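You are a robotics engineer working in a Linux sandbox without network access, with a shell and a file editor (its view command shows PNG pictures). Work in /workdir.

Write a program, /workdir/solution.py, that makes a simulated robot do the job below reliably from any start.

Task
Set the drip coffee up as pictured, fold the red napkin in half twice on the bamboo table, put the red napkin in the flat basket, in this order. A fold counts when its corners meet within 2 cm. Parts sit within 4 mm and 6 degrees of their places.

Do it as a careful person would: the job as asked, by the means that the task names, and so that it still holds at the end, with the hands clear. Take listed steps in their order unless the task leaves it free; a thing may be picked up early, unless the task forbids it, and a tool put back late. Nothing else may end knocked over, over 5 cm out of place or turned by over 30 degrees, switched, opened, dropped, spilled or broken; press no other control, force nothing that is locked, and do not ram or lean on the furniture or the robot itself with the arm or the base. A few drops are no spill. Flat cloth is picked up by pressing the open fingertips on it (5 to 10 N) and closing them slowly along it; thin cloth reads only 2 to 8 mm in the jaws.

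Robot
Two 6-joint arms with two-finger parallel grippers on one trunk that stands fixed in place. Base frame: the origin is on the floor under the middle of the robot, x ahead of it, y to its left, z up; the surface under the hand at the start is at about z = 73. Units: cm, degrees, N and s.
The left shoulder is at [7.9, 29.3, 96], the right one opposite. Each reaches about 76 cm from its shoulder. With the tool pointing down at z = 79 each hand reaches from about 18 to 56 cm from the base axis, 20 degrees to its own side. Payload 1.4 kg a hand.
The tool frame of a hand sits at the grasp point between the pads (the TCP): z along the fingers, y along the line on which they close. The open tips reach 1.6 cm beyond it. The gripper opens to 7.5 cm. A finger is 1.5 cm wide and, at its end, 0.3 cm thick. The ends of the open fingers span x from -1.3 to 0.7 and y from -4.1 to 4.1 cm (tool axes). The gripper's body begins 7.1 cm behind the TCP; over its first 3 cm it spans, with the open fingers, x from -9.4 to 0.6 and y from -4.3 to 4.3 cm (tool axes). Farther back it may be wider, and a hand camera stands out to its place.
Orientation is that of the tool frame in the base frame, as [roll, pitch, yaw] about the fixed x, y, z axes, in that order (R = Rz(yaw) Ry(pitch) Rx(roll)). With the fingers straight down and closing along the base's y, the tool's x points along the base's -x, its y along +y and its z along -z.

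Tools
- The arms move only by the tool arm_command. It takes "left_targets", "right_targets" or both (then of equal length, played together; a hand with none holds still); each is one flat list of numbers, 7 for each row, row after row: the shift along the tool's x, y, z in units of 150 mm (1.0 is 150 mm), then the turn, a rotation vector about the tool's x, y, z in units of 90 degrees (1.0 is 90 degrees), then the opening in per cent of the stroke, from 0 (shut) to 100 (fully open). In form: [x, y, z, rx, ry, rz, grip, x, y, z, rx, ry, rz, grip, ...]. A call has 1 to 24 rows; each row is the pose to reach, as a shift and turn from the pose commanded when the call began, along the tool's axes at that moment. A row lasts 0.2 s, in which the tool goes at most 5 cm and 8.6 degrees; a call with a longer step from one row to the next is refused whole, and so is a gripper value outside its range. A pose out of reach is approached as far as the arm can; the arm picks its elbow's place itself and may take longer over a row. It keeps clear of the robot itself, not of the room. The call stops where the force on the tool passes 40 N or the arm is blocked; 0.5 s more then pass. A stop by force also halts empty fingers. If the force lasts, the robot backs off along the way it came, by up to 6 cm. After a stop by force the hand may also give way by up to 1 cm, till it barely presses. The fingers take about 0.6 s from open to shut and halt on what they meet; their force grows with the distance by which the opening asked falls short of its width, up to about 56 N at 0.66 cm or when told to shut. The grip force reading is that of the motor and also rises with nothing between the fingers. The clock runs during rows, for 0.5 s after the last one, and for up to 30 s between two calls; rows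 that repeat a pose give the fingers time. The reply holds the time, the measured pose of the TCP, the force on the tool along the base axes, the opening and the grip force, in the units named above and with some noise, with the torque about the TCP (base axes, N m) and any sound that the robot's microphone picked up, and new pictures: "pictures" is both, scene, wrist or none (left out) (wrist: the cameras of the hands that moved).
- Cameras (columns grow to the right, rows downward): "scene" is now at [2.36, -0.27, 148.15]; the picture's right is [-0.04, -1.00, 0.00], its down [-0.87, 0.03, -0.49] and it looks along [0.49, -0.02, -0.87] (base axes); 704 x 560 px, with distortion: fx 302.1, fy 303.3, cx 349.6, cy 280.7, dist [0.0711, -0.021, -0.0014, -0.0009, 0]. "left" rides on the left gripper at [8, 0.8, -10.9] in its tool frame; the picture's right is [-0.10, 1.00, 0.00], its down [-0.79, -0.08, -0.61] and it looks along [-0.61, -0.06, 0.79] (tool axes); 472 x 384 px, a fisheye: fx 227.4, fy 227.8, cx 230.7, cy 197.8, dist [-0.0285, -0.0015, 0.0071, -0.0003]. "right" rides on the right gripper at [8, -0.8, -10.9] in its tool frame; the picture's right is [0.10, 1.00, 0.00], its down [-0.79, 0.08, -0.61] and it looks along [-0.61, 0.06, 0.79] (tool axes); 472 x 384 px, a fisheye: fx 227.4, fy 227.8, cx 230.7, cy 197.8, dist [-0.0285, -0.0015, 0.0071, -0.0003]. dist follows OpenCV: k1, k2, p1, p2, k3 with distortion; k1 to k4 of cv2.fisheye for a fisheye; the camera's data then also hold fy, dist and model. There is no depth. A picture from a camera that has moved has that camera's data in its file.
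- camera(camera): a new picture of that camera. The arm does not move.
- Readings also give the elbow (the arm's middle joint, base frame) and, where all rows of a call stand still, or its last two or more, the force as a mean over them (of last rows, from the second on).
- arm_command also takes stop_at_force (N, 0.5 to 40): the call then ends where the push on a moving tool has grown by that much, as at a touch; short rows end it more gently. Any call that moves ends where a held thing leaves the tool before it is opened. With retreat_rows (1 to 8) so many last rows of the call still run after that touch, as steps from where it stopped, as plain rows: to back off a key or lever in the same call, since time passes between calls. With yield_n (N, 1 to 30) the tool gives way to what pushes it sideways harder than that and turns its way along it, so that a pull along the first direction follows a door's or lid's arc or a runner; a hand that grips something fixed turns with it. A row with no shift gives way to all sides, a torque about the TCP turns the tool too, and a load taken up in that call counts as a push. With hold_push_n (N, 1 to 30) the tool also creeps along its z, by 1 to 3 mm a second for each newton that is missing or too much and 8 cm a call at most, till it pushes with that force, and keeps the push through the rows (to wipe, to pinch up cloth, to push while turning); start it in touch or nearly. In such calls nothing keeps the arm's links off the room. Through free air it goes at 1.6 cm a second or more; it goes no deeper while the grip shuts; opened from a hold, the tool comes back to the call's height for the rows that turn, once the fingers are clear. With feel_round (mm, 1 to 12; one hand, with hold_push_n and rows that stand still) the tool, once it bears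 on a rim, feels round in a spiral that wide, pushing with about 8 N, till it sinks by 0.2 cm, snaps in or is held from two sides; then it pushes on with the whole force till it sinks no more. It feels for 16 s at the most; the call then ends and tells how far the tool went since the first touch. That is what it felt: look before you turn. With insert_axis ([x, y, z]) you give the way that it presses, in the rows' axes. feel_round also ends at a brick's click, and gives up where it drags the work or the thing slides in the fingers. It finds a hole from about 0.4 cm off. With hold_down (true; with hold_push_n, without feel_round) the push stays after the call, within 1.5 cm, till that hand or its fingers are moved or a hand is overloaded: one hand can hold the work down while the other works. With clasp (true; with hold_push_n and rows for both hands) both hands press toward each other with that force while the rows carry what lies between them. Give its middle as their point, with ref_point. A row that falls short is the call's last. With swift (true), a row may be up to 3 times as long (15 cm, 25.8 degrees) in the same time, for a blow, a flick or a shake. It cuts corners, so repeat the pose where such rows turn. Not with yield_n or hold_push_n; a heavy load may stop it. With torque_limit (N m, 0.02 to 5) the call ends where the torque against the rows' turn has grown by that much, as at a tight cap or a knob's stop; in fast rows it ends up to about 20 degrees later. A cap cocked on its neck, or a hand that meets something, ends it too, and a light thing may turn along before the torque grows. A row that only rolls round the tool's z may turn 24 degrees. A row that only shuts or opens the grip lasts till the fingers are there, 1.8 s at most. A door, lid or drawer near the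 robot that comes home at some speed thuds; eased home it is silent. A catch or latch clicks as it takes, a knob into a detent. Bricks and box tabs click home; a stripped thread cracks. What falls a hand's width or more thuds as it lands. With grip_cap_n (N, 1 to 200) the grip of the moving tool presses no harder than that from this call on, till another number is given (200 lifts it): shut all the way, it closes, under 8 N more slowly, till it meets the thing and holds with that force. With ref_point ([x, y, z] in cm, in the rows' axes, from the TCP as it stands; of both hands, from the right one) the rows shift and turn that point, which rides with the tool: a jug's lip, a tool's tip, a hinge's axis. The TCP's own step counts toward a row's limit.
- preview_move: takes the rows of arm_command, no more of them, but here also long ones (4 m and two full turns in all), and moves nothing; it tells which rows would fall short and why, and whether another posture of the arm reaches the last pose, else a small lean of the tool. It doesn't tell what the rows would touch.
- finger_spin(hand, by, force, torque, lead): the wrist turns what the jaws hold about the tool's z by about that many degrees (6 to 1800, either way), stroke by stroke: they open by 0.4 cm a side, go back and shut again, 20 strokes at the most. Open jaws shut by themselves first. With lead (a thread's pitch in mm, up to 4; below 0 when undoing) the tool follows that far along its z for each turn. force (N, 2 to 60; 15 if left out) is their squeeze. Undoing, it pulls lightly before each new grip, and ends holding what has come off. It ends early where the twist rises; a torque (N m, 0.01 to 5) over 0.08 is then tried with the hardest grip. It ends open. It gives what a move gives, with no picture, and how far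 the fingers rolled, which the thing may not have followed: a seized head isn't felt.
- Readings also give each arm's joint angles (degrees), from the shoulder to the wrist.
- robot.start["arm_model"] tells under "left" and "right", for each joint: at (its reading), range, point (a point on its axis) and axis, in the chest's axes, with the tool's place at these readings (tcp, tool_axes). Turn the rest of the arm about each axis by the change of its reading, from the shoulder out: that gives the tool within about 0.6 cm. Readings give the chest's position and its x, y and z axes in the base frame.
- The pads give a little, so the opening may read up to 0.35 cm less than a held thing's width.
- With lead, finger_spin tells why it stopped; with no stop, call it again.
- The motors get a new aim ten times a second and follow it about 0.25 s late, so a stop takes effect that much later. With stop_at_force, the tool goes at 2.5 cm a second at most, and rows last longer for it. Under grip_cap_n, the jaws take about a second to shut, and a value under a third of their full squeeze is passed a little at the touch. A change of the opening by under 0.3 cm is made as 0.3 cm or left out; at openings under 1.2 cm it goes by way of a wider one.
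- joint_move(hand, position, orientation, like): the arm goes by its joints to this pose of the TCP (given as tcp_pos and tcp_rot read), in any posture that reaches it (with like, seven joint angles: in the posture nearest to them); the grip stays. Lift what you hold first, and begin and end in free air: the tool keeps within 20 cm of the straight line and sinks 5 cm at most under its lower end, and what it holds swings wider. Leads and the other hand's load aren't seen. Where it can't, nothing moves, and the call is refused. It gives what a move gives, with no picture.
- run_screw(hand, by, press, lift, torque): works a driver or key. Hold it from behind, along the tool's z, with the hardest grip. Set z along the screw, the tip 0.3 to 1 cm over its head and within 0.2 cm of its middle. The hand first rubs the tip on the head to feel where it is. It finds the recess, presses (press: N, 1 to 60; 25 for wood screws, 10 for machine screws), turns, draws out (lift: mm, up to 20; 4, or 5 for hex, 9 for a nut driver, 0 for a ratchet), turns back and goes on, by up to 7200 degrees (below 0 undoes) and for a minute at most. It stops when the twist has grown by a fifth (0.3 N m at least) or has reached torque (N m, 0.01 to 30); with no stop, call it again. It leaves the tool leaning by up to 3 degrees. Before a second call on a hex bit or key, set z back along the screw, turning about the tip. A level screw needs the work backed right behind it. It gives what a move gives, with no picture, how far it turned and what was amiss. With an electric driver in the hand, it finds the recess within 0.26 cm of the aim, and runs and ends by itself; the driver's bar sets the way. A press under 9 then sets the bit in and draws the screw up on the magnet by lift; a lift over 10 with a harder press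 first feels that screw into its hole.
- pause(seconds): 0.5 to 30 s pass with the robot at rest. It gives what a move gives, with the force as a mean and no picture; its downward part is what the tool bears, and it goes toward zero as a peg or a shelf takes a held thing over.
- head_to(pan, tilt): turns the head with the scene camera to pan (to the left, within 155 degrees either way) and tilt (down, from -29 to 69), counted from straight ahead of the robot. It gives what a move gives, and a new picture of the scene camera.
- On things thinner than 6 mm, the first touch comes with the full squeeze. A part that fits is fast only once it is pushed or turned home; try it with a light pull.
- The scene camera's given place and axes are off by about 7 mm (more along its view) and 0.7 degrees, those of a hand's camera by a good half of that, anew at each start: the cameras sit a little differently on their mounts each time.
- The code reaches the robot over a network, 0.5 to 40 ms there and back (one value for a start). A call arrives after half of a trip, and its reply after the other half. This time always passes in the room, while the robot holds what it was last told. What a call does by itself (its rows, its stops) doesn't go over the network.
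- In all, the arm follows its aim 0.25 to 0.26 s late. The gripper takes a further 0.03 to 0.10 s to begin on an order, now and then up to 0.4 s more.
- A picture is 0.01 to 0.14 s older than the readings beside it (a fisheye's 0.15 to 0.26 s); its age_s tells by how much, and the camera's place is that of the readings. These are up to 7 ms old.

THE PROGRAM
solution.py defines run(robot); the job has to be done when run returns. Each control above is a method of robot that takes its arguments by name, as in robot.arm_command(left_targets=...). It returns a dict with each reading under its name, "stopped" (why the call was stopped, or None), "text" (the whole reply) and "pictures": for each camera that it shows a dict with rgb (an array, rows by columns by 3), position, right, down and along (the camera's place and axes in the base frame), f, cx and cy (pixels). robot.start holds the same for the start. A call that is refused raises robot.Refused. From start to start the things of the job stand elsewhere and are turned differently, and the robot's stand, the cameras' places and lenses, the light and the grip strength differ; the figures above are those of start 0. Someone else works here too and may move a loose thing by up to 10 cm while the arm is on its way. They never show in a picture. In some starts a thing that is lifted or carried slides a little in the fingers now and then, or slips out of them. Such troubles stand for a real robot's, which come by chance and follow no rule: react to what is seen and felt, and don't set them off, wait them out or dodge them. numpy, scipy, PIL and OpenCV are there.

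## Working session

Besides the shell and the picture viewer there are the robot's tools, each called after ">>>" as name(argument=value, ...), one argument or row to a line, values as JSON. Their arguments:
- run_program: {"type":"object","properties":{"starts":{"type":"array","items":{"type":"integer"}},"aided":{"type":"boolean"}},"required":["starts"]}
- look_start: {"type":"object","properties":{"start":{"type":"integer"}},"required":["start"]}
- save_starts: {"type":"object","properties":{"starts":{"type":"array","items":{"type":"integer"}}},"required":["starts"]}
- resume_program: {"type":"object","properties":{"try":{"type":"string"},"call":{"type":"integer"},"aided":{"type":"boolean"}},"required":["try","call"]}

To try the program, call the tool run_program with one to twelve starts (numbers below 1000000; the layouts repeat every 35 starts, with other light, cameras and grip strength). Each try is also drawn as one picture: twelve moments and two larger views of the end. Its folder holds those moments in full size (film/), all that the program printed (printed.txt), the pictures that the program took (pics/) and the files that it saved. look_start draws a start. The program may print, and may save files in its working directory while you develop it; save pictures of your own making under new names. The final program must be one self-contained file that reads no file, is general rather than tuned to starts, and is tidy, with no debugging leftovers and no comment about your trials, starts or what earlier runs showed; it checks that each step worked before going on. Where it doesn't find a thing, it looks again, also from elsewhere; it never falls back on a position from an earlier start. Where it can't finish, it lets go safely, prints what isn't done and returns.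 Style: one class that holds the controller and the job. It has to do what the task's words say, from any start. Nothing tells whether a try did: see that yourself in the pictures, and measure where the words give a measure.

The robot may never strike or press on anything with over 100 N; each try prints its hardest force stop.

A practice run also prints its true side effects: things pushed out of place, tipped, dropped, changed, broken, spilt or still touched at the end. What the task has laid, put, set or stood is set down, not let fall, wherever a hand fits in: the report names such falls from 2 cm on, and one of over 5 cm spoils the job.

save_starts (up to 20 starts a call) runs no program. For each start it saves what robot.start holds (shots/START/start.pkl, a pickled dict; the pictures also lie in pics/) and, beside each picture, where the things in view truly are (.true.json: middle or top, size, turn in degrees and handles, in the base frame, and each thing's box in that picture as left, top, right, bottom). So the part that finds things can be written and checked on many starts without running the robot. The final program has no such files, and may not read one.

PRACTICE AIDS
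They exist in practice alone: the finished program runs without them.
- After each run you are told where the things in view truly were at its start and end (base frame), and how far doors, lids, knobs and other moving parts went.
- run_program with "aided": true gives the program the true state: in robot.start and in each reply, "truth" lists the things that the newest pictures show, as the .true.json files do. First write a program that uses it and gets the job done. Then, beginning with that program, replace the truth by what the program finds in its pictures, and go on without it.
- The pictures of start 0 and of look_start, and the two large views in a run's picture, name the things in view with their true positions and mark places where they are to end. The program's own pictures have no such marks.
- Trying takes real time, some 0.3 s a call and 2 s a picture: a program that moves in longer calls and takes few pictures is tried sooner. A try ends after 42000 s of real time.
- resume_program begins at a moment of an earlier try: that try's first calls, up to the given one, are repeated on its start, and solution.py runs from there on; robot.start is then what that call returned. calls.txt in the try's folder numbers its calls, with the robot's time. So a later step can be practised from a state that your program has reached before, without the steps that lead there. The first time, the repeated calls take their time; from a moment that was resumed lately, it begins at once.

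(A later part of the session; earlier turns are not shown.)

```bash
cd /workdir; ls; wc -l src/*.py; cat build.sh; cat tmp/x2.py; cat tmp/dbg.py
```

```text
build.sh
pics
runs
shots
solution.py
src
start0
tmp
  159 src/10_geom.py
   80 src/20_shapes.py
  233 src/30_vision.py
   88 src/35_search.py
  202 src/40_plan.py
   76 src/45_cloth.py
  336 src/50_class.py
  129 src/60_coffee.py
  284 src/70_napkin.py
   35 src/80_run.py
 1622 total
#!/bin/bash
cd /workdir; cat src/[0-9]*.py > tmp/core.py
cp tmp/core.py solution.py; for f in "$@"; do cat tmp/$f.py >> solution.py; done
python3 -c "import ast;ast.parse(open('/workdir/solution.py').read())"

import os
K=os.getcwd().split('start')[-1]
V=dict(levels=8,slack=.25,force=8,force2=6,share=.2,follow=.4,margin=3.7,gap1=5,deep1=3.5,hold1=(5.1,3.3),inset1=(1.4,1.2),bias1=(.2,.3),low1=3,thick=.15,order2=[['right'],['left']],open1=3,fore1=.6,lift1=0,up2=13,up3=22,wait2=1.3,lean2=44,out2=(.2,-.3),gap2=5,deep2=3.3,inset2=(1.2,1.6),far=47,over2=-1.1,low2=5,open2=4,fore2=.6,smooth=('left','right'),behind=5.8,past=.6,inset4=.3,lean4=4,roll4=2.5,inset3=3.5,z3=2.5,z4=4.5,low3=2.3,speed3=1.5,deep3=4.6,gap3=6.2,coffee=1,stop=4)
V.update(VARS.get(int(K.split('_')[0]),{}))
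def tc(s): return np.array(s.truth['red napkin']['own_corners'])
_obs=Dbg.observe
def obs(s,c,p):
    r=_obs(s,c,p)
    if 'red napkin' in s.truth and hasattr(s,'corners'):
        C=tc(s);s.P('    NAP',s.nobs-1,c[0],*(C-[0,0,73]),s.truth['red napkin'].get('lies_open'))
    return r
Dbg.observe=obs
def spot(s,hand,frame,side,within):
    f=Job.spot_corner(s,hand,frame,side,within);s.P('    hem',hand[0],within,'from',frame[:2,3],'by',f);return f
Dbg.spot_corner=spot
def pressed(s,frames,held,deep,force):
    Job.pressed(s,frames,held,deep,force)
    for h,f in frames.items():
        t=invert(f)@s.tool(h);s.P('@ pressed',h[0],'obs',s.nobs-1,'miss',held[h]-deep[h],'z %.2f'%carry(t,TIPS)[2],'roll %.1f'%(np.degrees(t[2,1])*np.sign(t[0,1])),s.tilts.get(h))
Dbg.pressed=pressed
Dbg.levelled=lambda s,w,g,r:s.P('@ level',*['%s %.2f F%.0f>%.1f'%(h[0],s.lever(h,w[h])/g*2,s.reading[h+'_force'][2],r[h]) for h in r])
def exp(s):
    s.P(VARS.get(int(K.split('_')[0])))
    if s.reading['clock']<1:
        for hand in SIDE: s.see_fingers(hand, s.robot.start['pictures'][hand])
        s.attempt(s.survey);s.fixtures['card'] = shift(*s.pose('server')[:3, 3]) @ CARD
    if s.reading['clock']<100 and V['coffee']:
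        for name in STACKING: s.attempt(s.place, name)
        for hand in SIDE: s.park(hand)
        s.P('COFFEE DONE at call',s.n);pickle.dump(s.state(),open('coffee.pkl','wb'))
    for step in ([s.first_fold,s.second_fold,s.stow])[:V['stop']]: step()
    s.survey()
Dbg.run=exp


# ======== DEBUG WRAPPER (development only)
import pickle, time, sys, traceback, copy
np.set_printoptions(precision=2, suppress=True, linewidth=220)
NM = {'server': 'coffee server', 'basket': 'flat basket', 'phin': 'phin cup', 'tea': 'small tea cup', 'pot': 'milk pot', 'lid': 'phin lid', 'press': 'phin press', 'tumbler': 'small tumbler'}
_fit = fit_edges
SHARES = []
def fit_edges(*a):
    r = _fit(*a); SHARES.append(r[1]); return r
class Dbg(Job):
    def __init__(s, robot):
        s.f = open('out.txt', 'w'); s.pk = open('log.pkl', 'wb'); s.truth = {}; s.n = 0; s.nobs = 0; s.t0 = time.time()
        Job.__init__(s, robot); s.take_truth(robot.start)
    def P(s, *a): print(*a, file=s.f, flush=True)
    def take_truth(s, r):
        for t in r.get('truth') or []: s.truth[t['name']] = t
    def where(s): return '>'.join(f.name for f in traceback.extract_stack() if f.name in Job.__dict__ and f.name not in ('run', 'note', 'play', 'glide', 'attempt', 'place', 'step', 'observe', 'go'))[-40:]
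    def state(s): return copy.deepcopy({k: v for k, v in s.__dict__.items() if k not in ('robot', 'f', 'pk', 'pictures', 'reading')} | {'reading': {k: v for k, v in s.reading.items() if k not in ('pictures', 'text')}})
    def note(s, r):
        s.n += 1; s.take_truth(r); Job.note(s, r)
    def play(s, rows, look=False, **o):
        try: return Job.play(s, rows, look, **o)
        finally: s.report(rows)
    def report(s, rows):
        r = s.reading
        for h in rows:
            s.P('#%d t%.0f w%.0f' % (s.n, r['clock'], time.time() - s.t0), s.where(), h[0], len(rows[h]), s.tool(h)[:3, 3], 'lag', (s.read(h) - s.aim[h])[:3, 3], 'F', r[h + '_force'], 'gap', r[h + '_finger_gap'], r[h + '_finger_force'], (r['stopped'] or ''.join(str(v) for k, v in r.items() if 'out of reach' in k))[:90])
    def see(s, c, name):
        k = len(SHARES); r = Job.see(s, c, name)
        if SHARES[k:]: s.line += ' %s%s%s' % (name[:3], {True: ':', False: '!', None: '?'}[r], '/'.join('%d' % (100 * v) for v in SHARES[k:]))
        return r
    def observe(s, c, p):
        pickle.dump(dict(i=s.nobs, n=s.n, where=s.where(), cam=c, pic={k: v for k, v in p.items() if k != 'rgb'}, png=cv2.imencode('.png', p['rgb'])[1], state=s.state()), s.pk); s.pk.flush()
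        s.line = ''; r = Job.observe(s, c, p); extra = ''
        for name in STACKING:
            if name in s.anchor and name not in s.placed and all(n in s.anchor for n in supports(name)):
                d = s.pose(name)[:3, 3] - seat(name, s.poses())[:3, 3]; extra = ' | %s off %s tilt %.1f' % (name, d, s.off_seat(name)[2])
                sup = STACKING[name][0]
                if NM[name] in s.truth and NM[sup] in s.truth:
                    def mid(n): return carry(s.pose(n), [0, 0, {'server': .95}.get(n) or max(b[2] for b in BODIES[n]) / 2])
                    extra += ' ERR %s ttilt %s' % (mid(name) - mid(sup) - np.subtract(s.truth[NM[name]]['centre'], s.truth[NM[sup]]['centre']), s.truth[NM[name]].get('tilt'))
                break
        s.P('  obs%d' % s.nobs, c[0], s.line, extra); s.nobs += 1
        return r
def run(robot):
    j = Dbg(robot); import builtins
    def pr(*a, **k):
        if 'file' not in k: j.P('>>', *a)
        else: builtins.print(*a, **k)
    globals()['print'] = pr
    try: j.run()
    except Exception:
        j.P(traceback.format_exc()); print(traceback.format_exc()[-100:])
    j.P('END', j.n, time.process_time())
```

```bash
cd /workdir; cat src/40_plan.py src/45_cloth.py
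```

```text
# ---------------------------------------------------------------- room to move

# The coffee in the card's order: each part's support, its height on it, and how deep it dips in.
STACKING = {'tumbler': ('server', BOARD, 0.7), 'phin': ('tumbler', 7.25, 0.55), 'press': ('phin', 1.95, 4.15),
            'lid': ('phin', 5.4, 0.7), 'pot': ('server', BOARD, 0.7), 'tea': ('server', BOARD, 0.7)}
# How each part is held: its width in the jaws and the height of the fingertips on it.
GRIPS = {'tumbler': (5.5, 5.2), 'phin': (5.4, 3.5), 'press': (1.2, 2.7), 'lid': (1.45, 1.8),
         'pot': (4.1, 2.3), 'tea': (4.6, 2.3)}
PAD = np.array([-0.35, 0, 0.9])
TIPS = np.array([0.2, 0, TIP])
GRIP_FORCE = 35
LEANS = range(10, 57, 4)
# Flat things as rounded boxes: corner radius, bottom, top and half the straight lengths.
SLABS = {'server': [(2.07, 0, RING_TOP, 6.4, 4.7)], 'basket': [(1.5, 0, 2.4, 8.5, 8.5)],
         'napkin': [(0.1, 0, 0.1, 15, 15)], 'card': [(0.1, 0, 31, 5, 28)], 'table': [(0.1, -30, 0, 200, 200)]}
CARD = shift(8.3) @ turn(1, 28) @ shift(5)  # it leans back, close behind the server
HAND_BALLS = np.array([[x, y, -8.6, 1.3] for x in (-0.6, -4.4, -8.2) for y in (-3.9, 0, 3.9)]
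                      + [[-4.4, 0, z, 3.3] for z in (-12, -17, -22)]
                      + [[8.7, 0.8, -12.2, 2.3], [8.7, -0.8, -12.2, 2.3], [5, 0, -13, 1.3], [2, 0, -13, 1.3]])
FINGER_BALLS = np.array([[0.7 - r - share * (2 - 2 * r + 0.86 * (TIP - z)), r, z, r] for share in (0, 0.5, 1)
                         for z, r in ((1.4, 0.2), (0, 0.3), (-1.5, 0.45), (-3, 0.75), (-4.5, 1.1), (-6, 1.3))])


def opening(name):
    return min(GRIPS[name][0] + 2.2, STROKE)


def seat(name, poses):
    support, height, _ = STACKING[name]
    return poses[support] @ shift(*SEATS.get(name, (0, 0))[:2], height)


def supports(name):
    return {STACKING[name][0]} | supports(STACKING[name][0]) if name in STACKING else set()


def grip_pose(name, foot, yaw, lean):
    """The tool's pose for holding a part that stands upright at foot."""
    pose = tool_pose([0, 0, 0], yaw, lean)
    axis, lowest = carry(pose, PAD), carry(pose, [0.5, 0, TIP])
    return shift(*(foot - [axis[0], axis[1], lowest[2] - GRIPS[name][1]])) @ pose


def tips_pose(spot, yaw, lean, roll=0.0):
    """The tool's pose with its fingertips at a spot; a roll tilts it sideways."""
    return shift(*spot) @ turn(2, yaw) @ turn(0, roll) @ turn(1, 180 - lean) @ shift(*-TIPS)


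def distance(balls, name, pose):
    """The least distance of balls (x, y, z, radius in the last axis) from a thing."""
    points = carry(invert(pose), balls[..., :3])
    least = np.inf
    for radius, bottom, top, *straight in BODIES.get(name) or SLABS[name]:
        out = norm(np.maximum(abs(points[..., :2]) - (straight or 0), 0), axis=-1) - radius
        up = np.maximum(points[..., 2] - top, bottom - points[..., 2])
        gap = np.hypot(np.maximum(out, 0), np.maximum(up, 0)) + np.minimum(np.maximum(out, up), 0)
        least = min(least, (gap - balls[..., 3]).min())
    return least


def clearance(tools, gap, poses, spared=(), load=None):
    """The least distance of the hand from the things, over the given tool poses.

    load is a held part's name and pose in the tool. It and the fingers' ends may touch the spared things.
    """
    fingers = np.vstack([(FINGER_BALLS + [0, gap / 2, 0, 0]) * [1, side, 1, 1] for side in (1, -1)])
    ends, body = fingers[fingers[:, 2] > -2], np.vstack([fingers[fingers[:, 2] <= -2], HAND_BALLS])
    if load:
        rim = [[r * np.cos(a), r * np.sin(a), z] for r, bottom, top in BODIES[load[0]] for z in (bottom, top)
               for a in np.arange(10) * np.pi / 5]
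        ends = np.vstack([ends, np.column_stack([carry(load[1], rim), np.zeros(len(rim))])])
    balls = np.vstack([body, ends])
    balls = np.array([np.column_stack([carry(tool, balls[:, :3]), balls[:, 3]]) for tool in tools])
    return min(distance(balls[:, :len(body)] if name in spared else balls, name, pose)
               for name, pose in poses.items() if not (load and name == load[0]))


def outward(hand, point):
    """The level direction from a shoulder to a point."""
    way = np.array([point[0] - 6, point[1] + 30 * SIDE[hand], 0])
    return way / norm(way)


def best_yaw(hand, name, foot, lean, poses, spared, rise):
    """The merit and the yaw of the best way to come down on a part's place by rise."""
    options = [(-np.inf, 0.0)]
    for swing in range(-90, 91, 10):
        yaw = heading(outward(hand, foot)) + swing
        tools = [shift(z=z) @ grip_pose(name, foot, yaw, lean) for z in (0, rise / 2, rise)]
        slack = min(leeway(hand, tools[0]), leeway(hand, tools[2]))
        if slack > 2:
            room = clearance(tools, opening(name), poses, spared)
            merit = min(room, 1.2) * 2 + min(room, 3) * 0.3 + min(slack, 10) / 8 - abs(swing) / 150
            options.append((merit - 10 * (room < 0.4), yaw))
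    return max(options)


def plan_part(name, poses, foot, leans=LEANS):
    """The best merit, hand, lean, and yaws for taking a part and setting it at foot; the merit is over 0 if it can be done."""
    others = {other: pose for other, pose in poses.items() if other != name}
    plans = []
    for hand, lean in itertools.product(SIDE, leans):
        down, yaw_down = best_yaw(hand, name, foot, lean, others, supports(name), STACKING[name][2] + 1)
        if down > -5:
            up, yaw_up = best_yaw(hand, name, poses[name][:3, 3], lean, others, supports(name), 4)
            plans.append((min(up, down) + 0.2 * max(up, down) - abs(lean) / 50, hand, lean, yaw_up, yaw_down))
    return max(plans, default=(-np.inf, None, 0, 0, 0))


def seating_merit(poses):
    """The merit of the hardest place to come down on, when the parts are set up in their order."""
    poses, merits = dict(poses), []
    for name in STACKING:
        del poses[name]
        merits.append(max(best_yaw(hand, name, seat(name, poses)[:3, 3], lean, poses, supports(name), 2)[0]
                          for hand, lean in itertools.product(SIDE, LEANS)))
        poses[name] = seat(name, poses)
    return min(merits)


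def free_spots(poses, cloth, edge):
    """Spots on the table within easy reach that keep off the things and the cloth, the roomiest first."""
    spots = np.array(list(itertools.product(np.arange(max(edge + 5, 30), 53, 2), range(-40, 10, 2), [TABLE])))
    rooms = [min(norm(cloth - spot, axis=1).min(), distance(np.append(spot, 5), 'server', poses['server']),
                 *(distance(np.append(spot, 0), name, pose) for name, pose in poses.items() if name in RINGS)) for spot in spots]
    return [spots[i] for i in np.argsort(rooms)[::-1] if rooms[i] > 4.5]


def ring_grip(way, poses):
    """The merit, hand, width and pose in the server's frame of the best grip round a ring for sliding it along way."""
    grips = [(-np.inf,)]
    for (x, y, radius), hand, lean, swing in itertools.product(SEATS.values(), SIDE, range(16, 53, 6), range(-80, 81, 10)):
        foot, width = carry(way[0], [x, y, BOARD + 0.2]), 2 * (radius + RING_WALL)
        grip = invert(way[0]) @ tips_pose(foot, heading(outward(hand, foot)) + swing, lean)
        slack = min(leeway(hand, pose @ grip) for pose in way[::2])
        if slack > 3:
            room = clearance([pose @ grip for pose in way], width + 1.4, poses, ['server'])
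            grips.append((min(room, 1.2) - 0.7 - 10 * (room < 0.7) + min(slack, 10) / 20 - lean / 200, hand, width, grip))
    return max(grips, key=lambda grip: grip[0])


def plan_slide(poses, cloth, wanted):
    """A short way for the empty server to where its seating merit is over wanted, and a grip for it; or None."""
    outline = np.array([[x, y, 1] for x in np.linspace(-6.4, 6.4, 7) for y in np.linspace(-4.7, 4.7, 4)])
    others, ways = {name: pose for name, pose in poses.items() if name not in ('server', 'table')}, []
    for x, y, angle in itertools.product(range(-8, 1), range(-6, 7, 3), range(-90, 91, 15)):
        way = [shift(x * share, y * share) @ poses['server'] @ turn(2, angle * share) for share in np.linspace(0, 1, 5)]
        balls = np.array([np.column_stack([carry(pose, outline), np.full(len(outline), 2.07)]) for pose in way])
        if all(distance(balls[1:], name, pose) > min(1.0, distance(balls[0], name, pose)) for name, pose in others.items()) \
                and distance(np.column_stack([cloth, np.ones(len(cloth))]), 'server', way[-1]) > 0:
            big, pot, tea = (norm(carry(way[-1], [*ring[:2], 0])[:2] - [6, -30]) for ring in SEATS.values())
            ways.append((max(2 * max(pot + 1, tea - 1) - big, 64) + 0.4 * np.hypot(x, y) + abs(angle) / 15, len(ways), way))
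    for _, _, way in sorted(ways)[:6]:
        if seating_merit({**poses, 'server': way[-1]}) > wanted:
            merit, *grip = ring_grip(way, poses)
            if merit > 0:
                return way, *grip
    return None


def steps_between(start, end, stride, angle):
    change = untwist(invert(start) @ end)
    return int(np.ceil(max(norm(change[:3]) / stride, norm(change[3:]) / angle, 1e-6)))


def plan_route(hand, hands, goal, gap, poses, spared=(), load=None):
    """Waypoints that rise, cross and come down, as low as the things allow; and their clearance."""
    def raised(pose, height, back):
        low, out = pose[2, 3], outward(hand, pose[:3, 3])
        pose = shift(*-back * out) @ shift(z=max(height - low, 0)) @ pose
        for _ in range(20):
            q = joints(hand, pose)
            step = (float(body_room(hand, q) < 2.5) - (q[2] < 30)) * out - [0, 0, q[3] > 85 and pose[2, 3] > low + 1]
            if not step.any():
                break
            pose = shift(*step) @ pose
        return pose

    def apart(tools):
        return min(room_between({**hands, hand: tool}) for tool in tools)

    start = hands[hand]
    wanted = min(2.5, clearance([start, goal], gap, poses, spared, load) - 0.1)
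    lowest, routes = max(start[2, 3], goal[2, 3]), []
    for height, (back, aside) in itertools.product(np.arange(lowest, max(lowest + 5, 103), 2), ((0, 0), (5, 0), (10, 0), (0, 10))):
        way = [start, raised(start, height, 0), raised(shift(y=-aside * SIDE[hand]) @ goal, height, back), goal]
        if back or aside:
            way.insert(3, raised(goal, min(height, goal[2, 3] + 4), 0))
        tools = [blend(a, b, share) for a, b in zip(way, way[1:])
                 for share in np.linspace(0, 1, steps_between(a, b, 1.5, 6) + 1)[1:]]
        over = [tool for tool in tools if min(norm((tool - end)[:2, 3]) for end in (start, goal)) > 1.5]
        room = min(clearance(tools, gap, poses, spared, load) - wanted,
                   clearance(over, gap, poses, (), load) - min(wanted, 1.5) if over else 0)
        room += min(0, min(leeway(hand, tool) for tool in tools) - 0.5)
        room += min(0, apart(tools[::2]) - min(2.5, apart([start, goal]) - 0.2))
        routes.append((room, way[1:]))
        if room >= 0:
            break
    room, way = max(routes, key=lambda route: route[0])
    return way, room + wanted


# ---------------------------------------------------------------- how the hands hold cloth

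SQUARE = 30.3


def strains(hand, pose, gap, poses):
    """What speaks against a pose: joint limits, reach and nearby things."""
    farther = shift(*2.5 * outward(hand, pose[:3, 3])) @ pose
    short = norm((links(hand, joints(hand, farther))[-1] - farther)[:3, 3])
    room = clearance([pose], gap, poses, ('table', 'basket'))
    return np.array([max(6 - leeway(hand, pose), 0) / 2.2 + 2 * short, 1.7 * max(1.5 - room, 0)])


def ease(aims, poses, guesses=None, level=(), fixed=None, gap=0.0, upright=10):
    """For each hand's spot and yaw, the tool's pose with the least swing, lean and roll that reach it with ease.

    Also returns these tilts. The hands in level keep both fingertips equally high. fixed holds the pose of a hand that stays.
    """
    def unpack(values):
        tilts = {hand: tilt * [1, 1, hand not in level] for hand, tilt in zip(aims, values.reshape(-1, 3))}
        return {hand: tips_pose(spot, yaw + tilts[hand][0], *tilts[hand][1:]) for hand, (spot, yaw) in aims.items()}, tilts

    def faults(values):
        tools, tilts = unpack(values)
        both = {**(fixed or {}), **tools}
        parts = [[1.7 * max(margin - room_between(both), 0) if len(both) > 1 else 0]]
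        for hand, tilt in tilts.items():
            parts += [(tilt - [0, upright, 0]) / ([15, 10, 1] if hand in level else [30, 40, 30]), strains(hand, tools[hand], gap, poses)]
        return np.concatenate(parts)

    margin = 1.8 + 0.15 * max(np.ptp([spot for spot, _ in aims.values()], axis=0).max() - 14, 0)
    starts = [np.ravel([(guesses or {}).get(hand, (0, upright, 0)) for hand in aims]), np.tile([0, 30, 0], len(aims))]
    fits = [least_squares(faults, start + 0.1, x_scale=10, ftol=0.01, max_nfev=15) for start in starts]
    return unpack(min(fits, key=lambda fit: fit.cost).x)


def gathering(pose, way, opening, share, step):
    """The pose and gap at a share of closing on cloth that lies toward way.

    The inner finger nearly stays, and the hand rolls so that the outer one keeps a step lower, on the table.
    """
    gap = opening * (1 - share)
    pivot = shift(*carry(pose, TIPS) + way * gap / 2) @ turn(2, heading(way))
    roll = np.degrees(step / max(opening + 0.3, 1.5) - step / max(gap + 0.3, 1.5))
    return shift(*way * opening * share * V['follow']) @ pivot @ turn(1, roll) @ invert(pivot) @ pose, gap


def flat_frame(point, yaw):
    return shift(*point[:2], TABLE) @ turn(2, yaw)


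def line_aims(frame, x, z, width, facings):
    """Each hand's spot and yaw for holding the ends of a line, x ahead of its frame and z over it."""
    return {hand: (carry(frame, [x, -SIDE[hand] * width / 2, z]), heading(frame[:2, 0]) + 90 * facing)
            for hand, facing in facings.items()}


def strip_site(poses, edge, limit):
    """Where the first fold's open side is laid, no farther left than limit: a frame with x toward the fold.

    The strip points at the robot, keeps off the other things, and lets the hands finish both folds within easy reach.
    """
    area = np.array([[x, y, 0, 2.5] for x in np.linspace(0, 19, 5) for y in np.linspace(-15, 15, 7)])
    sites = []
    for slant, y in itertools.product(range(10, 31, 4), range(-10, 36)):
        site = flat_frame([0, y], slant - 90)
        site = shift(max(edge + V['margin'], 26) - carry(site, area[:, :3])[:, 0].min()) @ site
        balls = np.column_stack([carry(site, area[:, :3]), area[:, 3]])
        room = min(distance(balls, name, pose) for name, pose in poses.items() if name in RINGS)
        reaches = [norm(carry(site, spot)[:2] - [6, -30 * SIDE[hand]])
                   for hand, spot in (('left', [4.5, 14, 0]), ('right', [28, 0, 0]), ('right', [3.5, -14, 0]))]
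        sites.append((np.sum(np.maximum(np.subtract(reaches, [56, 48, 50]), 0) ** 2) / 10 + slant / 10 + abs(y - 10) / 50
                      + 10 * max(-room, 0) + 5 * max(balls[:, 1].max() - limit, 0), len(sites), site))
    return min(sites)[2]
```

```bash
cd /workdir; cat src/50_class.py
```

```text
# ---------------------------------------------------------------- the controller and the job

# The filter's blocks of six numbers, each with its mean and standard deviation at the start. A joint's
# error is an offset, a sag under its load, a lag behind its last motion, and a play that any move renews.
ARM_ERRORS = {'offset': ([0] * 6, [1.5, 1.5, 1.5, 2, 2, 3]),
              'sag': ([0, 0.03, 0.1, 0.8, 0.8, 0], [0, 0.12, 0.25, 0.7, 0.7, 0.2]),
              'lag': ([0.12, 0.03, 0.03, 0, 0.05, 0.05], [0.06, 0.05, 0.06, 0.06, 0.07, 0.05]),
              'play': ([0] * 6, [0.07, 0.08, 0.1, 0.2, 0.25, 0.15]),
              'mount': ([0] * 6, [0.25, 0.25, 0.45, 0.4, 0.4, 0.4])}
BLOCKS = {'scene': ([0] * 6, [0.7, 0.7, 1.0, 0.7, 0.7, 0.7]), 'glance': ([0] * 6, [0.08] * 6),
          **{(hand, kind): prior for hand in SIDE for kind, prior in ARM_ERRORS.items()},
          **{name: ([0] * 6, [0] * 6) for name in (*RINGS, 'napkin')}}
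SLOT = {key: slice(6 * i, 6 * i + 6) for i, key in enumerate(BLOCKS)}
# The share of a thing's edges that a picture has to show for it to count as seen.
SEEN = {'server': 0.6, 'phin': 0.5, 'lid': 0.55, 'tea': 0.5, 'press': 0.5, 'pot': 0.45, 'tumbler': 0.4,
        'basket': 0.45, 'napkin': 0.55}
# The score that a search's find has to reach.
FOUND = {'server': 0.5, 'phin': 0.35, 'lid': 0.45, 'tea': 0.18, 'press': 0.38, 'pot': 0.25, 'tumbler': 0.24, 'basket': 0.38}


class Job:
    """A step that can't be done raises RuntimeError; the job then lets go, looks again and tries anew."""

    def __init__(self, robot):
        self.robot, self.reading = robot, robot.start
        self.x = np.concatenate([mean for mean, _ in BLOCKS.values()]).astype(float)
        self.spread = np.diag(np.concatenate([sigma for _, sigma in BLOCKS.values()]) ** 2)
        self.anchor, self.holder, self.fixtures, self.missed = {}, {}, {'table': shift(z=TABLE)}, set()
        self.aim = {hand: self.read(hand) for hand in SIDE}
        self.gap = {hand: self.reading[hand + '_finger_gap'] for hand in SIDE}
        self.q = {hand: joints(hand, self.read(hand)) for hand in SIDE}
        self.loads = {hand: joint_loads(hand, self.q[hand]) for hand in SIDE}
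        self.sense = {hand: np.zeros(6) for hand in SIDE}
        self.mount = {hand: invert(self.read(hand)) @ camera_pose(robot.start['pictures'][hand]) for hand in SIDE}
        self.pictures, self.seen, self.placed, self.adrift = {}, set(), [], set()

    # ------------------------------------------------------------ the belief

    def read(self, hand):
        roll, pitch, yaw = self.reading[hand + '_tcp_rot']
        return shift(*self.reading[hand + '_tcp_pos']) @ turn(2, yaw) @ turn(1, pitch) @ turn(0, roll)

    def joint_errors(self, hand, x, loads):
        offset, sag, lag, play = (x[SLOT[hand, kind]] for kind in ('offset', 'sag', 'lag', 'play'))
        return offset + sag * loads - lag * self.sense[hand] + play

    def tool(self, hand, x=None):
        """Where the hand truly is."""
        x = self.x if x is None else x
        return links(hand, self.q[hand] + self.joint_errors(hand, x, self.loads[hand]))[-1]

    def tools(self):
        return {hand: self.tool(hand) for hand in SIDE}

    def reading_for(self, hand, pose):
        """What the hand reads when it truly is at pose."""
        q = joints(hand, pose)
        return links(hand, q - self.joint_errors(hand, self.x, joint_loads(hand, q)))[-1]

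    def eye(self, camera, x=None):
        x = self.x if x is None else x
        if camera == 'scene':
            return self.pictures['scene']['pose'] @ twist(x[SLOT['scene']] + x[SLOT['glance']])
        return self.tool(camera, x) @ self.mount[camera] @ twist(x[SLOT[camera, 'mount']])

    def pose(self, name, x=None):
        x = self.x if x is None else x
        local = self.anchor[name] @ twist(x[SLOT[name]])
        return self.tool(self.holder[name], x) @ local if self.holder.get(name) else local

    def poses(self):
        return {**self.fixtures, **{name: self.pose(name) for name in self.anchor}}

    def columns(self, *owners):
        """The filter's entries that belong to these things, hands or cameras."""
        owners += ('glance',) * ('scene' in owners) + tuple(self.holder.get(owner) for owner in owners)
        return [i for key, slot in SLOT.items() if (key if isinstance(key, str) else key[0]) in owners
                for i in range(slot.start, slot.stop)]

    def learn(self, miss, *owners):
        """Updates the filter with the knowledge that miss(x) is a standard normal error."""
        prior = self.x
        for _ in range(3):
            value, slope = derive(miss, self.x, self.columns(*owners))
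            gain = np.linalg.solve(slope @ self.spread @ slope.T + np.eye(len(value)), slope @ self.spread).T
            before, self.x = self.x, prior - gain @ (value - slope @ (self.x - prior))
            if abs(self.x - before).max() < 0.3:
                break
        rest = np.eye(len(prior)) - gain @ slope
        self.spread = rest @ self.spread @ rest.T + gain @ gain.T

    def forget(self, key, kept, sigma):
        """Keeps only a share of what is known of a block, and adds new doubt."""
        slot, kept = SLOT[key], np.broadcast_to(kept, 6)
        self.x[slot] *= kept
        self.spread[slot] *= kept[:, None]
        self.spread[:, slot] *= kept
        self.spread[slot, slot] += np.diag(np.square(sigma))

    def put(self, name, pose, sigma):
        self.anchor[name], self.holder[name] = pose, None
        self.forget(name, 0, sigma)

    def loosen(self, name, slide, angle):
        """Allows for a thing's having moved: over its support, or between the pads."""
        if self.holder[name]:
            lever = invert(self.anchor[name]) @ shift(*PAD)
            slope = derive(lambda v: untwist(lever @ twist(v) @ invert(lever)), np.zeros(6), range(6))[1]
            slope *= [slide, 0.005, slide, angle / 10, angle, angle / 10]
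            self.spread[SLOT[name], SLOT[name]] += slope @ slope.T
        elif self.pose(name)[2, 3] > TABLE + 0.6:
            self.forget(name, 1, [slide / 2, slide / 2, slide / 2, angle, angle, 0])
        else:
            self.forget(name, 1, [slide, slide, 0, 0, 0, angle])

    def hand_over(self, name, holder):
        """Lets a thing ride with a hand from now on, or with none."""
        def local(x):
            return (invert(self.tool(holder, x)) if holder else np.eye(4)) @ self.pose(name, x)

        anchor, change = local(self.x), np.eye(len(self.x))
        change[SLOT[name]] = derive(lambda x: untwist(invert(anchor) @ local(x)), self.x, self.columns(name, holder))[1]
        self.spread = change @ self.spread @ change.T
        self.x[SLOT[name]] = 0
        self.anchor[name], self.holder[name] = anchor, holder

    def note(self, reply):
        self.reading = reply
        for hand in SIDE:
            q = joints(hand, self.read(hand))
            moved, self.q[hand] = q - self.q[hand], q
            if abs(moved).max() > 0.12:
                self.loads[hand] = joint_loads(hand, q)
                self.sense[hand] = np.clip(self.sense[hand] + moved / 0.2, -1, 1)
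                kept = np.exp(-abs(moved) / 1.0 - 0.1)
                self.forget((hand, 'play'), kept, np.sqrt(1 - kept ** 2) * ARM_ERRORS['play'][1])
                self.forget((hand, 'offset'), 1, np.full(6, 0.015 * np.sqrt(abs(moved).max())))
                for name in (name for name, holder in self.holder.items() if holder == hand):
                    self.loosen(name, 0.02 + 0.003 * abs(moved).max(), 0.2 + 0.03 * abs(moved).max())

    # ------------------------------------------------------------ looking

    def develop(self, camera, picture):
        picture = self.pictures[camera] = dict(picture, planes=colour_planes(picture['rgb']))
        if camera == 'scene':
            picture.update(pose=camera_pose(picture), clear=np.ones(picture['planes'].shape[:2], np.float32))
            self.forget('glance', 0, BLOCKS['glance'][1])
        else:
            tool = invert(self.eye(camera)) @ self.tool(camera)
            picture['clear'] = hand_mask(picture, tool, self.reading[camera + '_finger_gap'])
        picture['tint'] = table_tint(picture)
        return picture

    def register(self, picture, relative, edges_at, enough, *owners):
        """Fits edges whose pose in the camera's frame is relative(x), and learns from them if enough are found."""
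        guess = relative(self.x)
        slope = derive(lambda x: untwist(invert(guess) @ relative(x)), self.x, self.columns(*owners))[1]
        pose, share, evidence = fit_edges(picture, guess, slope @ self.spread @ slope.T, edges_at)
        if share >= enough:
            self.learn(lambda x: evidence[0] @ untwist(invert(pose) @ relative(x)) - evidence[1], *owners)
        return share >= enough

    def see_fingers(self, hand, picture):
        """Learns from the fingers' outline how the camera sits on the hand."""
        picture = dict(picture, planes=colour_planes(picture['rgb']), clear=np.ones(picture['rgb'].shape[:2], 'f4'))
        edges = finger_edges(self.reading[hand + '_finger_gap'])
        return self.register(picture, lambda x: invert(self.mount[hand] @ twist(x[SLOT[hand, 'mount']])),
                             lambda _: edges, 0.6, hand)

    def see(self, camera, name):
        """Looks for a thing in a camera's last picture: True if seen, False if it isn't there, None if unsure."""
        picture, eye, poses = self.pictures[camera], self.eye(camera), self.poses()

        def edges_at(pose):
            edges = unhidden_edges(name, {**poses, name: eye @ pose}, eye[:3, 3])
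            if len(edges) == 0:
                return edges
            return edges[sample(picture['clear'], project(picture, carry(pose, edges[:, :3]))) > 0.9]

        def relative(x):
            return invert(self.eye(camera, x)) @ self.pose(name, x)

        guess = relative(self.x)
        shown, whole = len(edges_at(guess)), len(thing_edges(name, invert(guess)[:3, 3]))
        if shown < max(10, 0.3 * whole):
            return None
        if self.register(picture, relative, edges_at, SEEN[name], camera, name):
            return True
        if name in self.placed or self.sunk(name) or shown < 0.6 * whole and not self.holder[name]:
            return None
        spread = self.spread.copy()
        self.loosen(name, 0.8, 6)
        if self.register(picture, relative, edges_at, SEEN[name] + 0.1, camera, name):
            return True
        self.spread = spread
        return False

    def observe(self, camera, picture):
        """Updates the belief from a picture, and returns the things that it showed."""
        self.develop(camera, picture)
        results = {name: self.see(camera, name) for name in SEEN if name in self.anchor}
        self.seen = {name for name, result in results.items() if result}
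        self.missed = self.missed - self.seen | {name for name, result in results.items() if result is False}
        return self.seen

    def survey(self):
        """Parks the hands and finds with the scene camera what is not where it was thought to be."""
        for pan, tilt, aside in ((-6, 58, 0), (-14, 62, 5), (4, 54, 8)):
            for hand in sorted(SIDE, key=lambda hand: self.read(hand)[0, 3]):
                self.park(hand, aside)
            self.note(self.robot.head_to(pan=pan, tilt=tilt))
            seen = self.observe('scene', self.reading['pictures']['scene'])
            lost = [name for name in FOUND if name not in seen and name not in self.placed and not self.holder.get(name)]
            for name in list(lost):
                others = {other: self.pose(other) for other in self.anchor if other not in lost}
                for score, pose in find_on_table(self.pictures['scene'], self.eye('scene'), name):
                    middle = np.append(carry(pose, [0, 0, 0.6]), 1.0)
                    if score > FOUND[name] and all(distance(middle, *other) > 0 for other in others.items()):
                        self.put(name, pose, [1, 1, 0.02, 0.1, 0.1, 3])
                        self.see('scene', name)
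                        self.missed.discard(name)
                        lost.remove(name)
                        break
            if not lost:
                return
        raise RuntimeError('not found: ' + ', '.join(lost))

    # ------------------------------------------------------------ moving

    def play(self, rows, look=False, **options):
        """Sends rows of (commanded pose, opening in cm) for one or both hands; tells whether all of them ran."""
        count = len(next(iter(rows.values())))
        for first in range(0, count, 24):
            targets = {}
            for hand, line in rows.items():
                back = invert(self.aim[hand])
                targets[hand + '_targets'] = [
                    float(value) for pose, gap in line[first:first + 24]
                    for value in (*untwist(back @ pose) / np.repeat([15, 90], 3), np.clip(100 * gap / STROKE, 0, 100))]
            last = first + 24 >= count
            self.note(self.robot.arm_command(pictures='wrist' if look and last else 'none', **targets, **options))
            cut = self.reading['stopped'] or 'out of reach' in self.reading['text']
            for hand, line in rows.items():
                self.aim[hand], self.gap[hand] = line[first:first + 24][-1]
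                if cut or 'hold_push_n' in options:
                    self.aim[hand] = self.read(hand)
                    self.adrift.add(hand)
            for name, holder in self.holder.items():
                if holder and self.gap[holder] == 0 and not self.holds(holder, name):
                    self.hand_over(name, None)
                    self.put(name, shift(*self.pose(name)[:2, 3], TABLE), [2, 2, 0.02, 0.1, 0.1, 3])
                    self.missed.add(name)
                    raise RuntimeError(f'the {name} slipped out of the fingers')
            if cut:
                return False
        for hand in rows if look else []:
            self.observe(hand, self.reading['pictures'][hand])
        return True

    def settle(self, hand):
        """Makes the commanded pose known again after a call that left it unknown. For free air only."""
        if hand in self.adrift:
            self.aim[hand] = self.read(hand)
            with contextlib.suppress(self.robot.Refused):
                self.note(self.robot.joint_move(hand=hand, position=self.reading[hand + '_tcp_pos'],
                                                orientation=self.reading[hand + '_tcp_rot'],
                                                like=self.reading[hand + '_joint angles']))
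                self.adrift.discard(hand)

    def glide(self, ways, gap=None, speed=3.0, look=False, rest=0, **options):
        """Moves hands together through commanded poses, easing into and out of each."""
        rows = {hand: [] for hand in ways}
        for leg in range(len(next(iter(ways.values())))):
            ends = {hand: ([self.aim[hand]] + way)[leg:leg + 2] for hand, way in ways.items()}
            if all(abs(a - b).max() < 1e-3 for a, b in ends.values()):
                continue
            cruise = max(steps_between(a, b, speed, 2.7 * speed) for a, b in ends.values())
            pace = np.minimum(1, (np.minimum(np.arange(cruise + 2), np.arange(cruise + 2)[::-1]) + 1) / 3)
            pace = pace if cruise > 1 else np.ones(1)
            for hand, (a, b) in ends.items():
                rows[hand] += [blend(a, b, share) for share in np.cumsum(pace) / pace.sum()]
        for hand, line in rows.items():
            line += [ways[hand][-1]] * max(rest, 2 * look, len(line) == 0)
        return self.play({hand: [(pose, self.gap[hand] if gap is None else gap) for pose in line]
                          for hand, line in rows.items()}, look, **options)

    def go(self, hand, *poses, **options):
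        """Moves a hand through true poses."""
        return self.glide({hand: [self.reading_for(hand, pose) for pose in poses]}, **options)

    def nudge(self, hand, pose, wiggle=0.0, **options):
        """Corrects a hand by what it lacks of a true pose nearby, so that friction is made up for.

        The command never lies more than a light push under the hand. A wiggle circles round it on the way.
        """
        wanted = self.reading_for(hand, pose)
        lead = untwist(invert(wanted) @ self.aim[hand] @ invert(self.tool(hand)) @ pose)
        lead *= np.repeat([min(1, 1.0 / (norm(lead[:3]) + 1e-9)), min(1, 1.0 / (norm(lead[3:]) + 1e-9))], 3)
        aim = wanted @ twist(lead)
        aim[2, 3] = max(aim[2, 3], self.read(hand)[2, 3] - 1.1)
        if wiggle:
            phases = np.linspace(0, np.pi, 22)
            way = [shift(*wiggle * np.sin(a) ** 0.5 * turn(2, np.degrees(6 * a))[:2, 0]) @ aim for a in phases[:-1]]
            return self.play({hand: [(pose, self.gap[hand]) for pose in way + [aim] * 3]}, **options)
        return self.glide({hand: [aim]}, **{'speed': 0.7, **options})

    def load(self, hand):
        for name, holder in self.holder.items():
            if holder == hand:
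                return name, invert(self.tool(hand)) @ self.pose(name)
        return None

    def travel(self, hand, goal, spared=(), **options):
        """Takes a hand to a true pose, over whatever stands between."""
        gap = max(self.reading[hand + '_finger_gap'], options.get('gap') or 0)
        way, _ = plan_route(hand, self.tools(), goal, gap, self.poses(), spared, self.load(hand))
        if hand in self.adrift or options.get('gap', STROKE) < gap - 0.1:
            self.go(hand, way.pop(0))
            self.settle(hand)
        if not self.go(hand, *way, **options):
            raise RuntimeError('the arm did not get to where it was sent')

    def park(self, hand, aside=0):
        """Takes a hand out of the scene camera's way; what it holds stays upright."""
        goal = tool_pose([22 - aside / 2, -(41 + aside) * SIDE[hand], 100], -20 * SIDE[hand])
        if self.load(hand):
            lean = np.degrees(np.arccos(-self.tool(hand)[2, 2]))
            goal = tool_pose([28, -(50 + aside) * SIDE[hand], 93], -40 * SIDE[hand], lean)
        if norm((self.tool(hand) - goal)[:3, 3]) > 3.5:
            self.travel(hand, goal)

    def fingers(self, hand, gap, rows=3, **options):
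        line = [(self.aim[hand], value) for value in np.linspace(self.reading[hand + '_finger_gap'], gap, rows + 1)[1:]]
        return self.play({hand: line + line[-1:] * 2}, **options)
```

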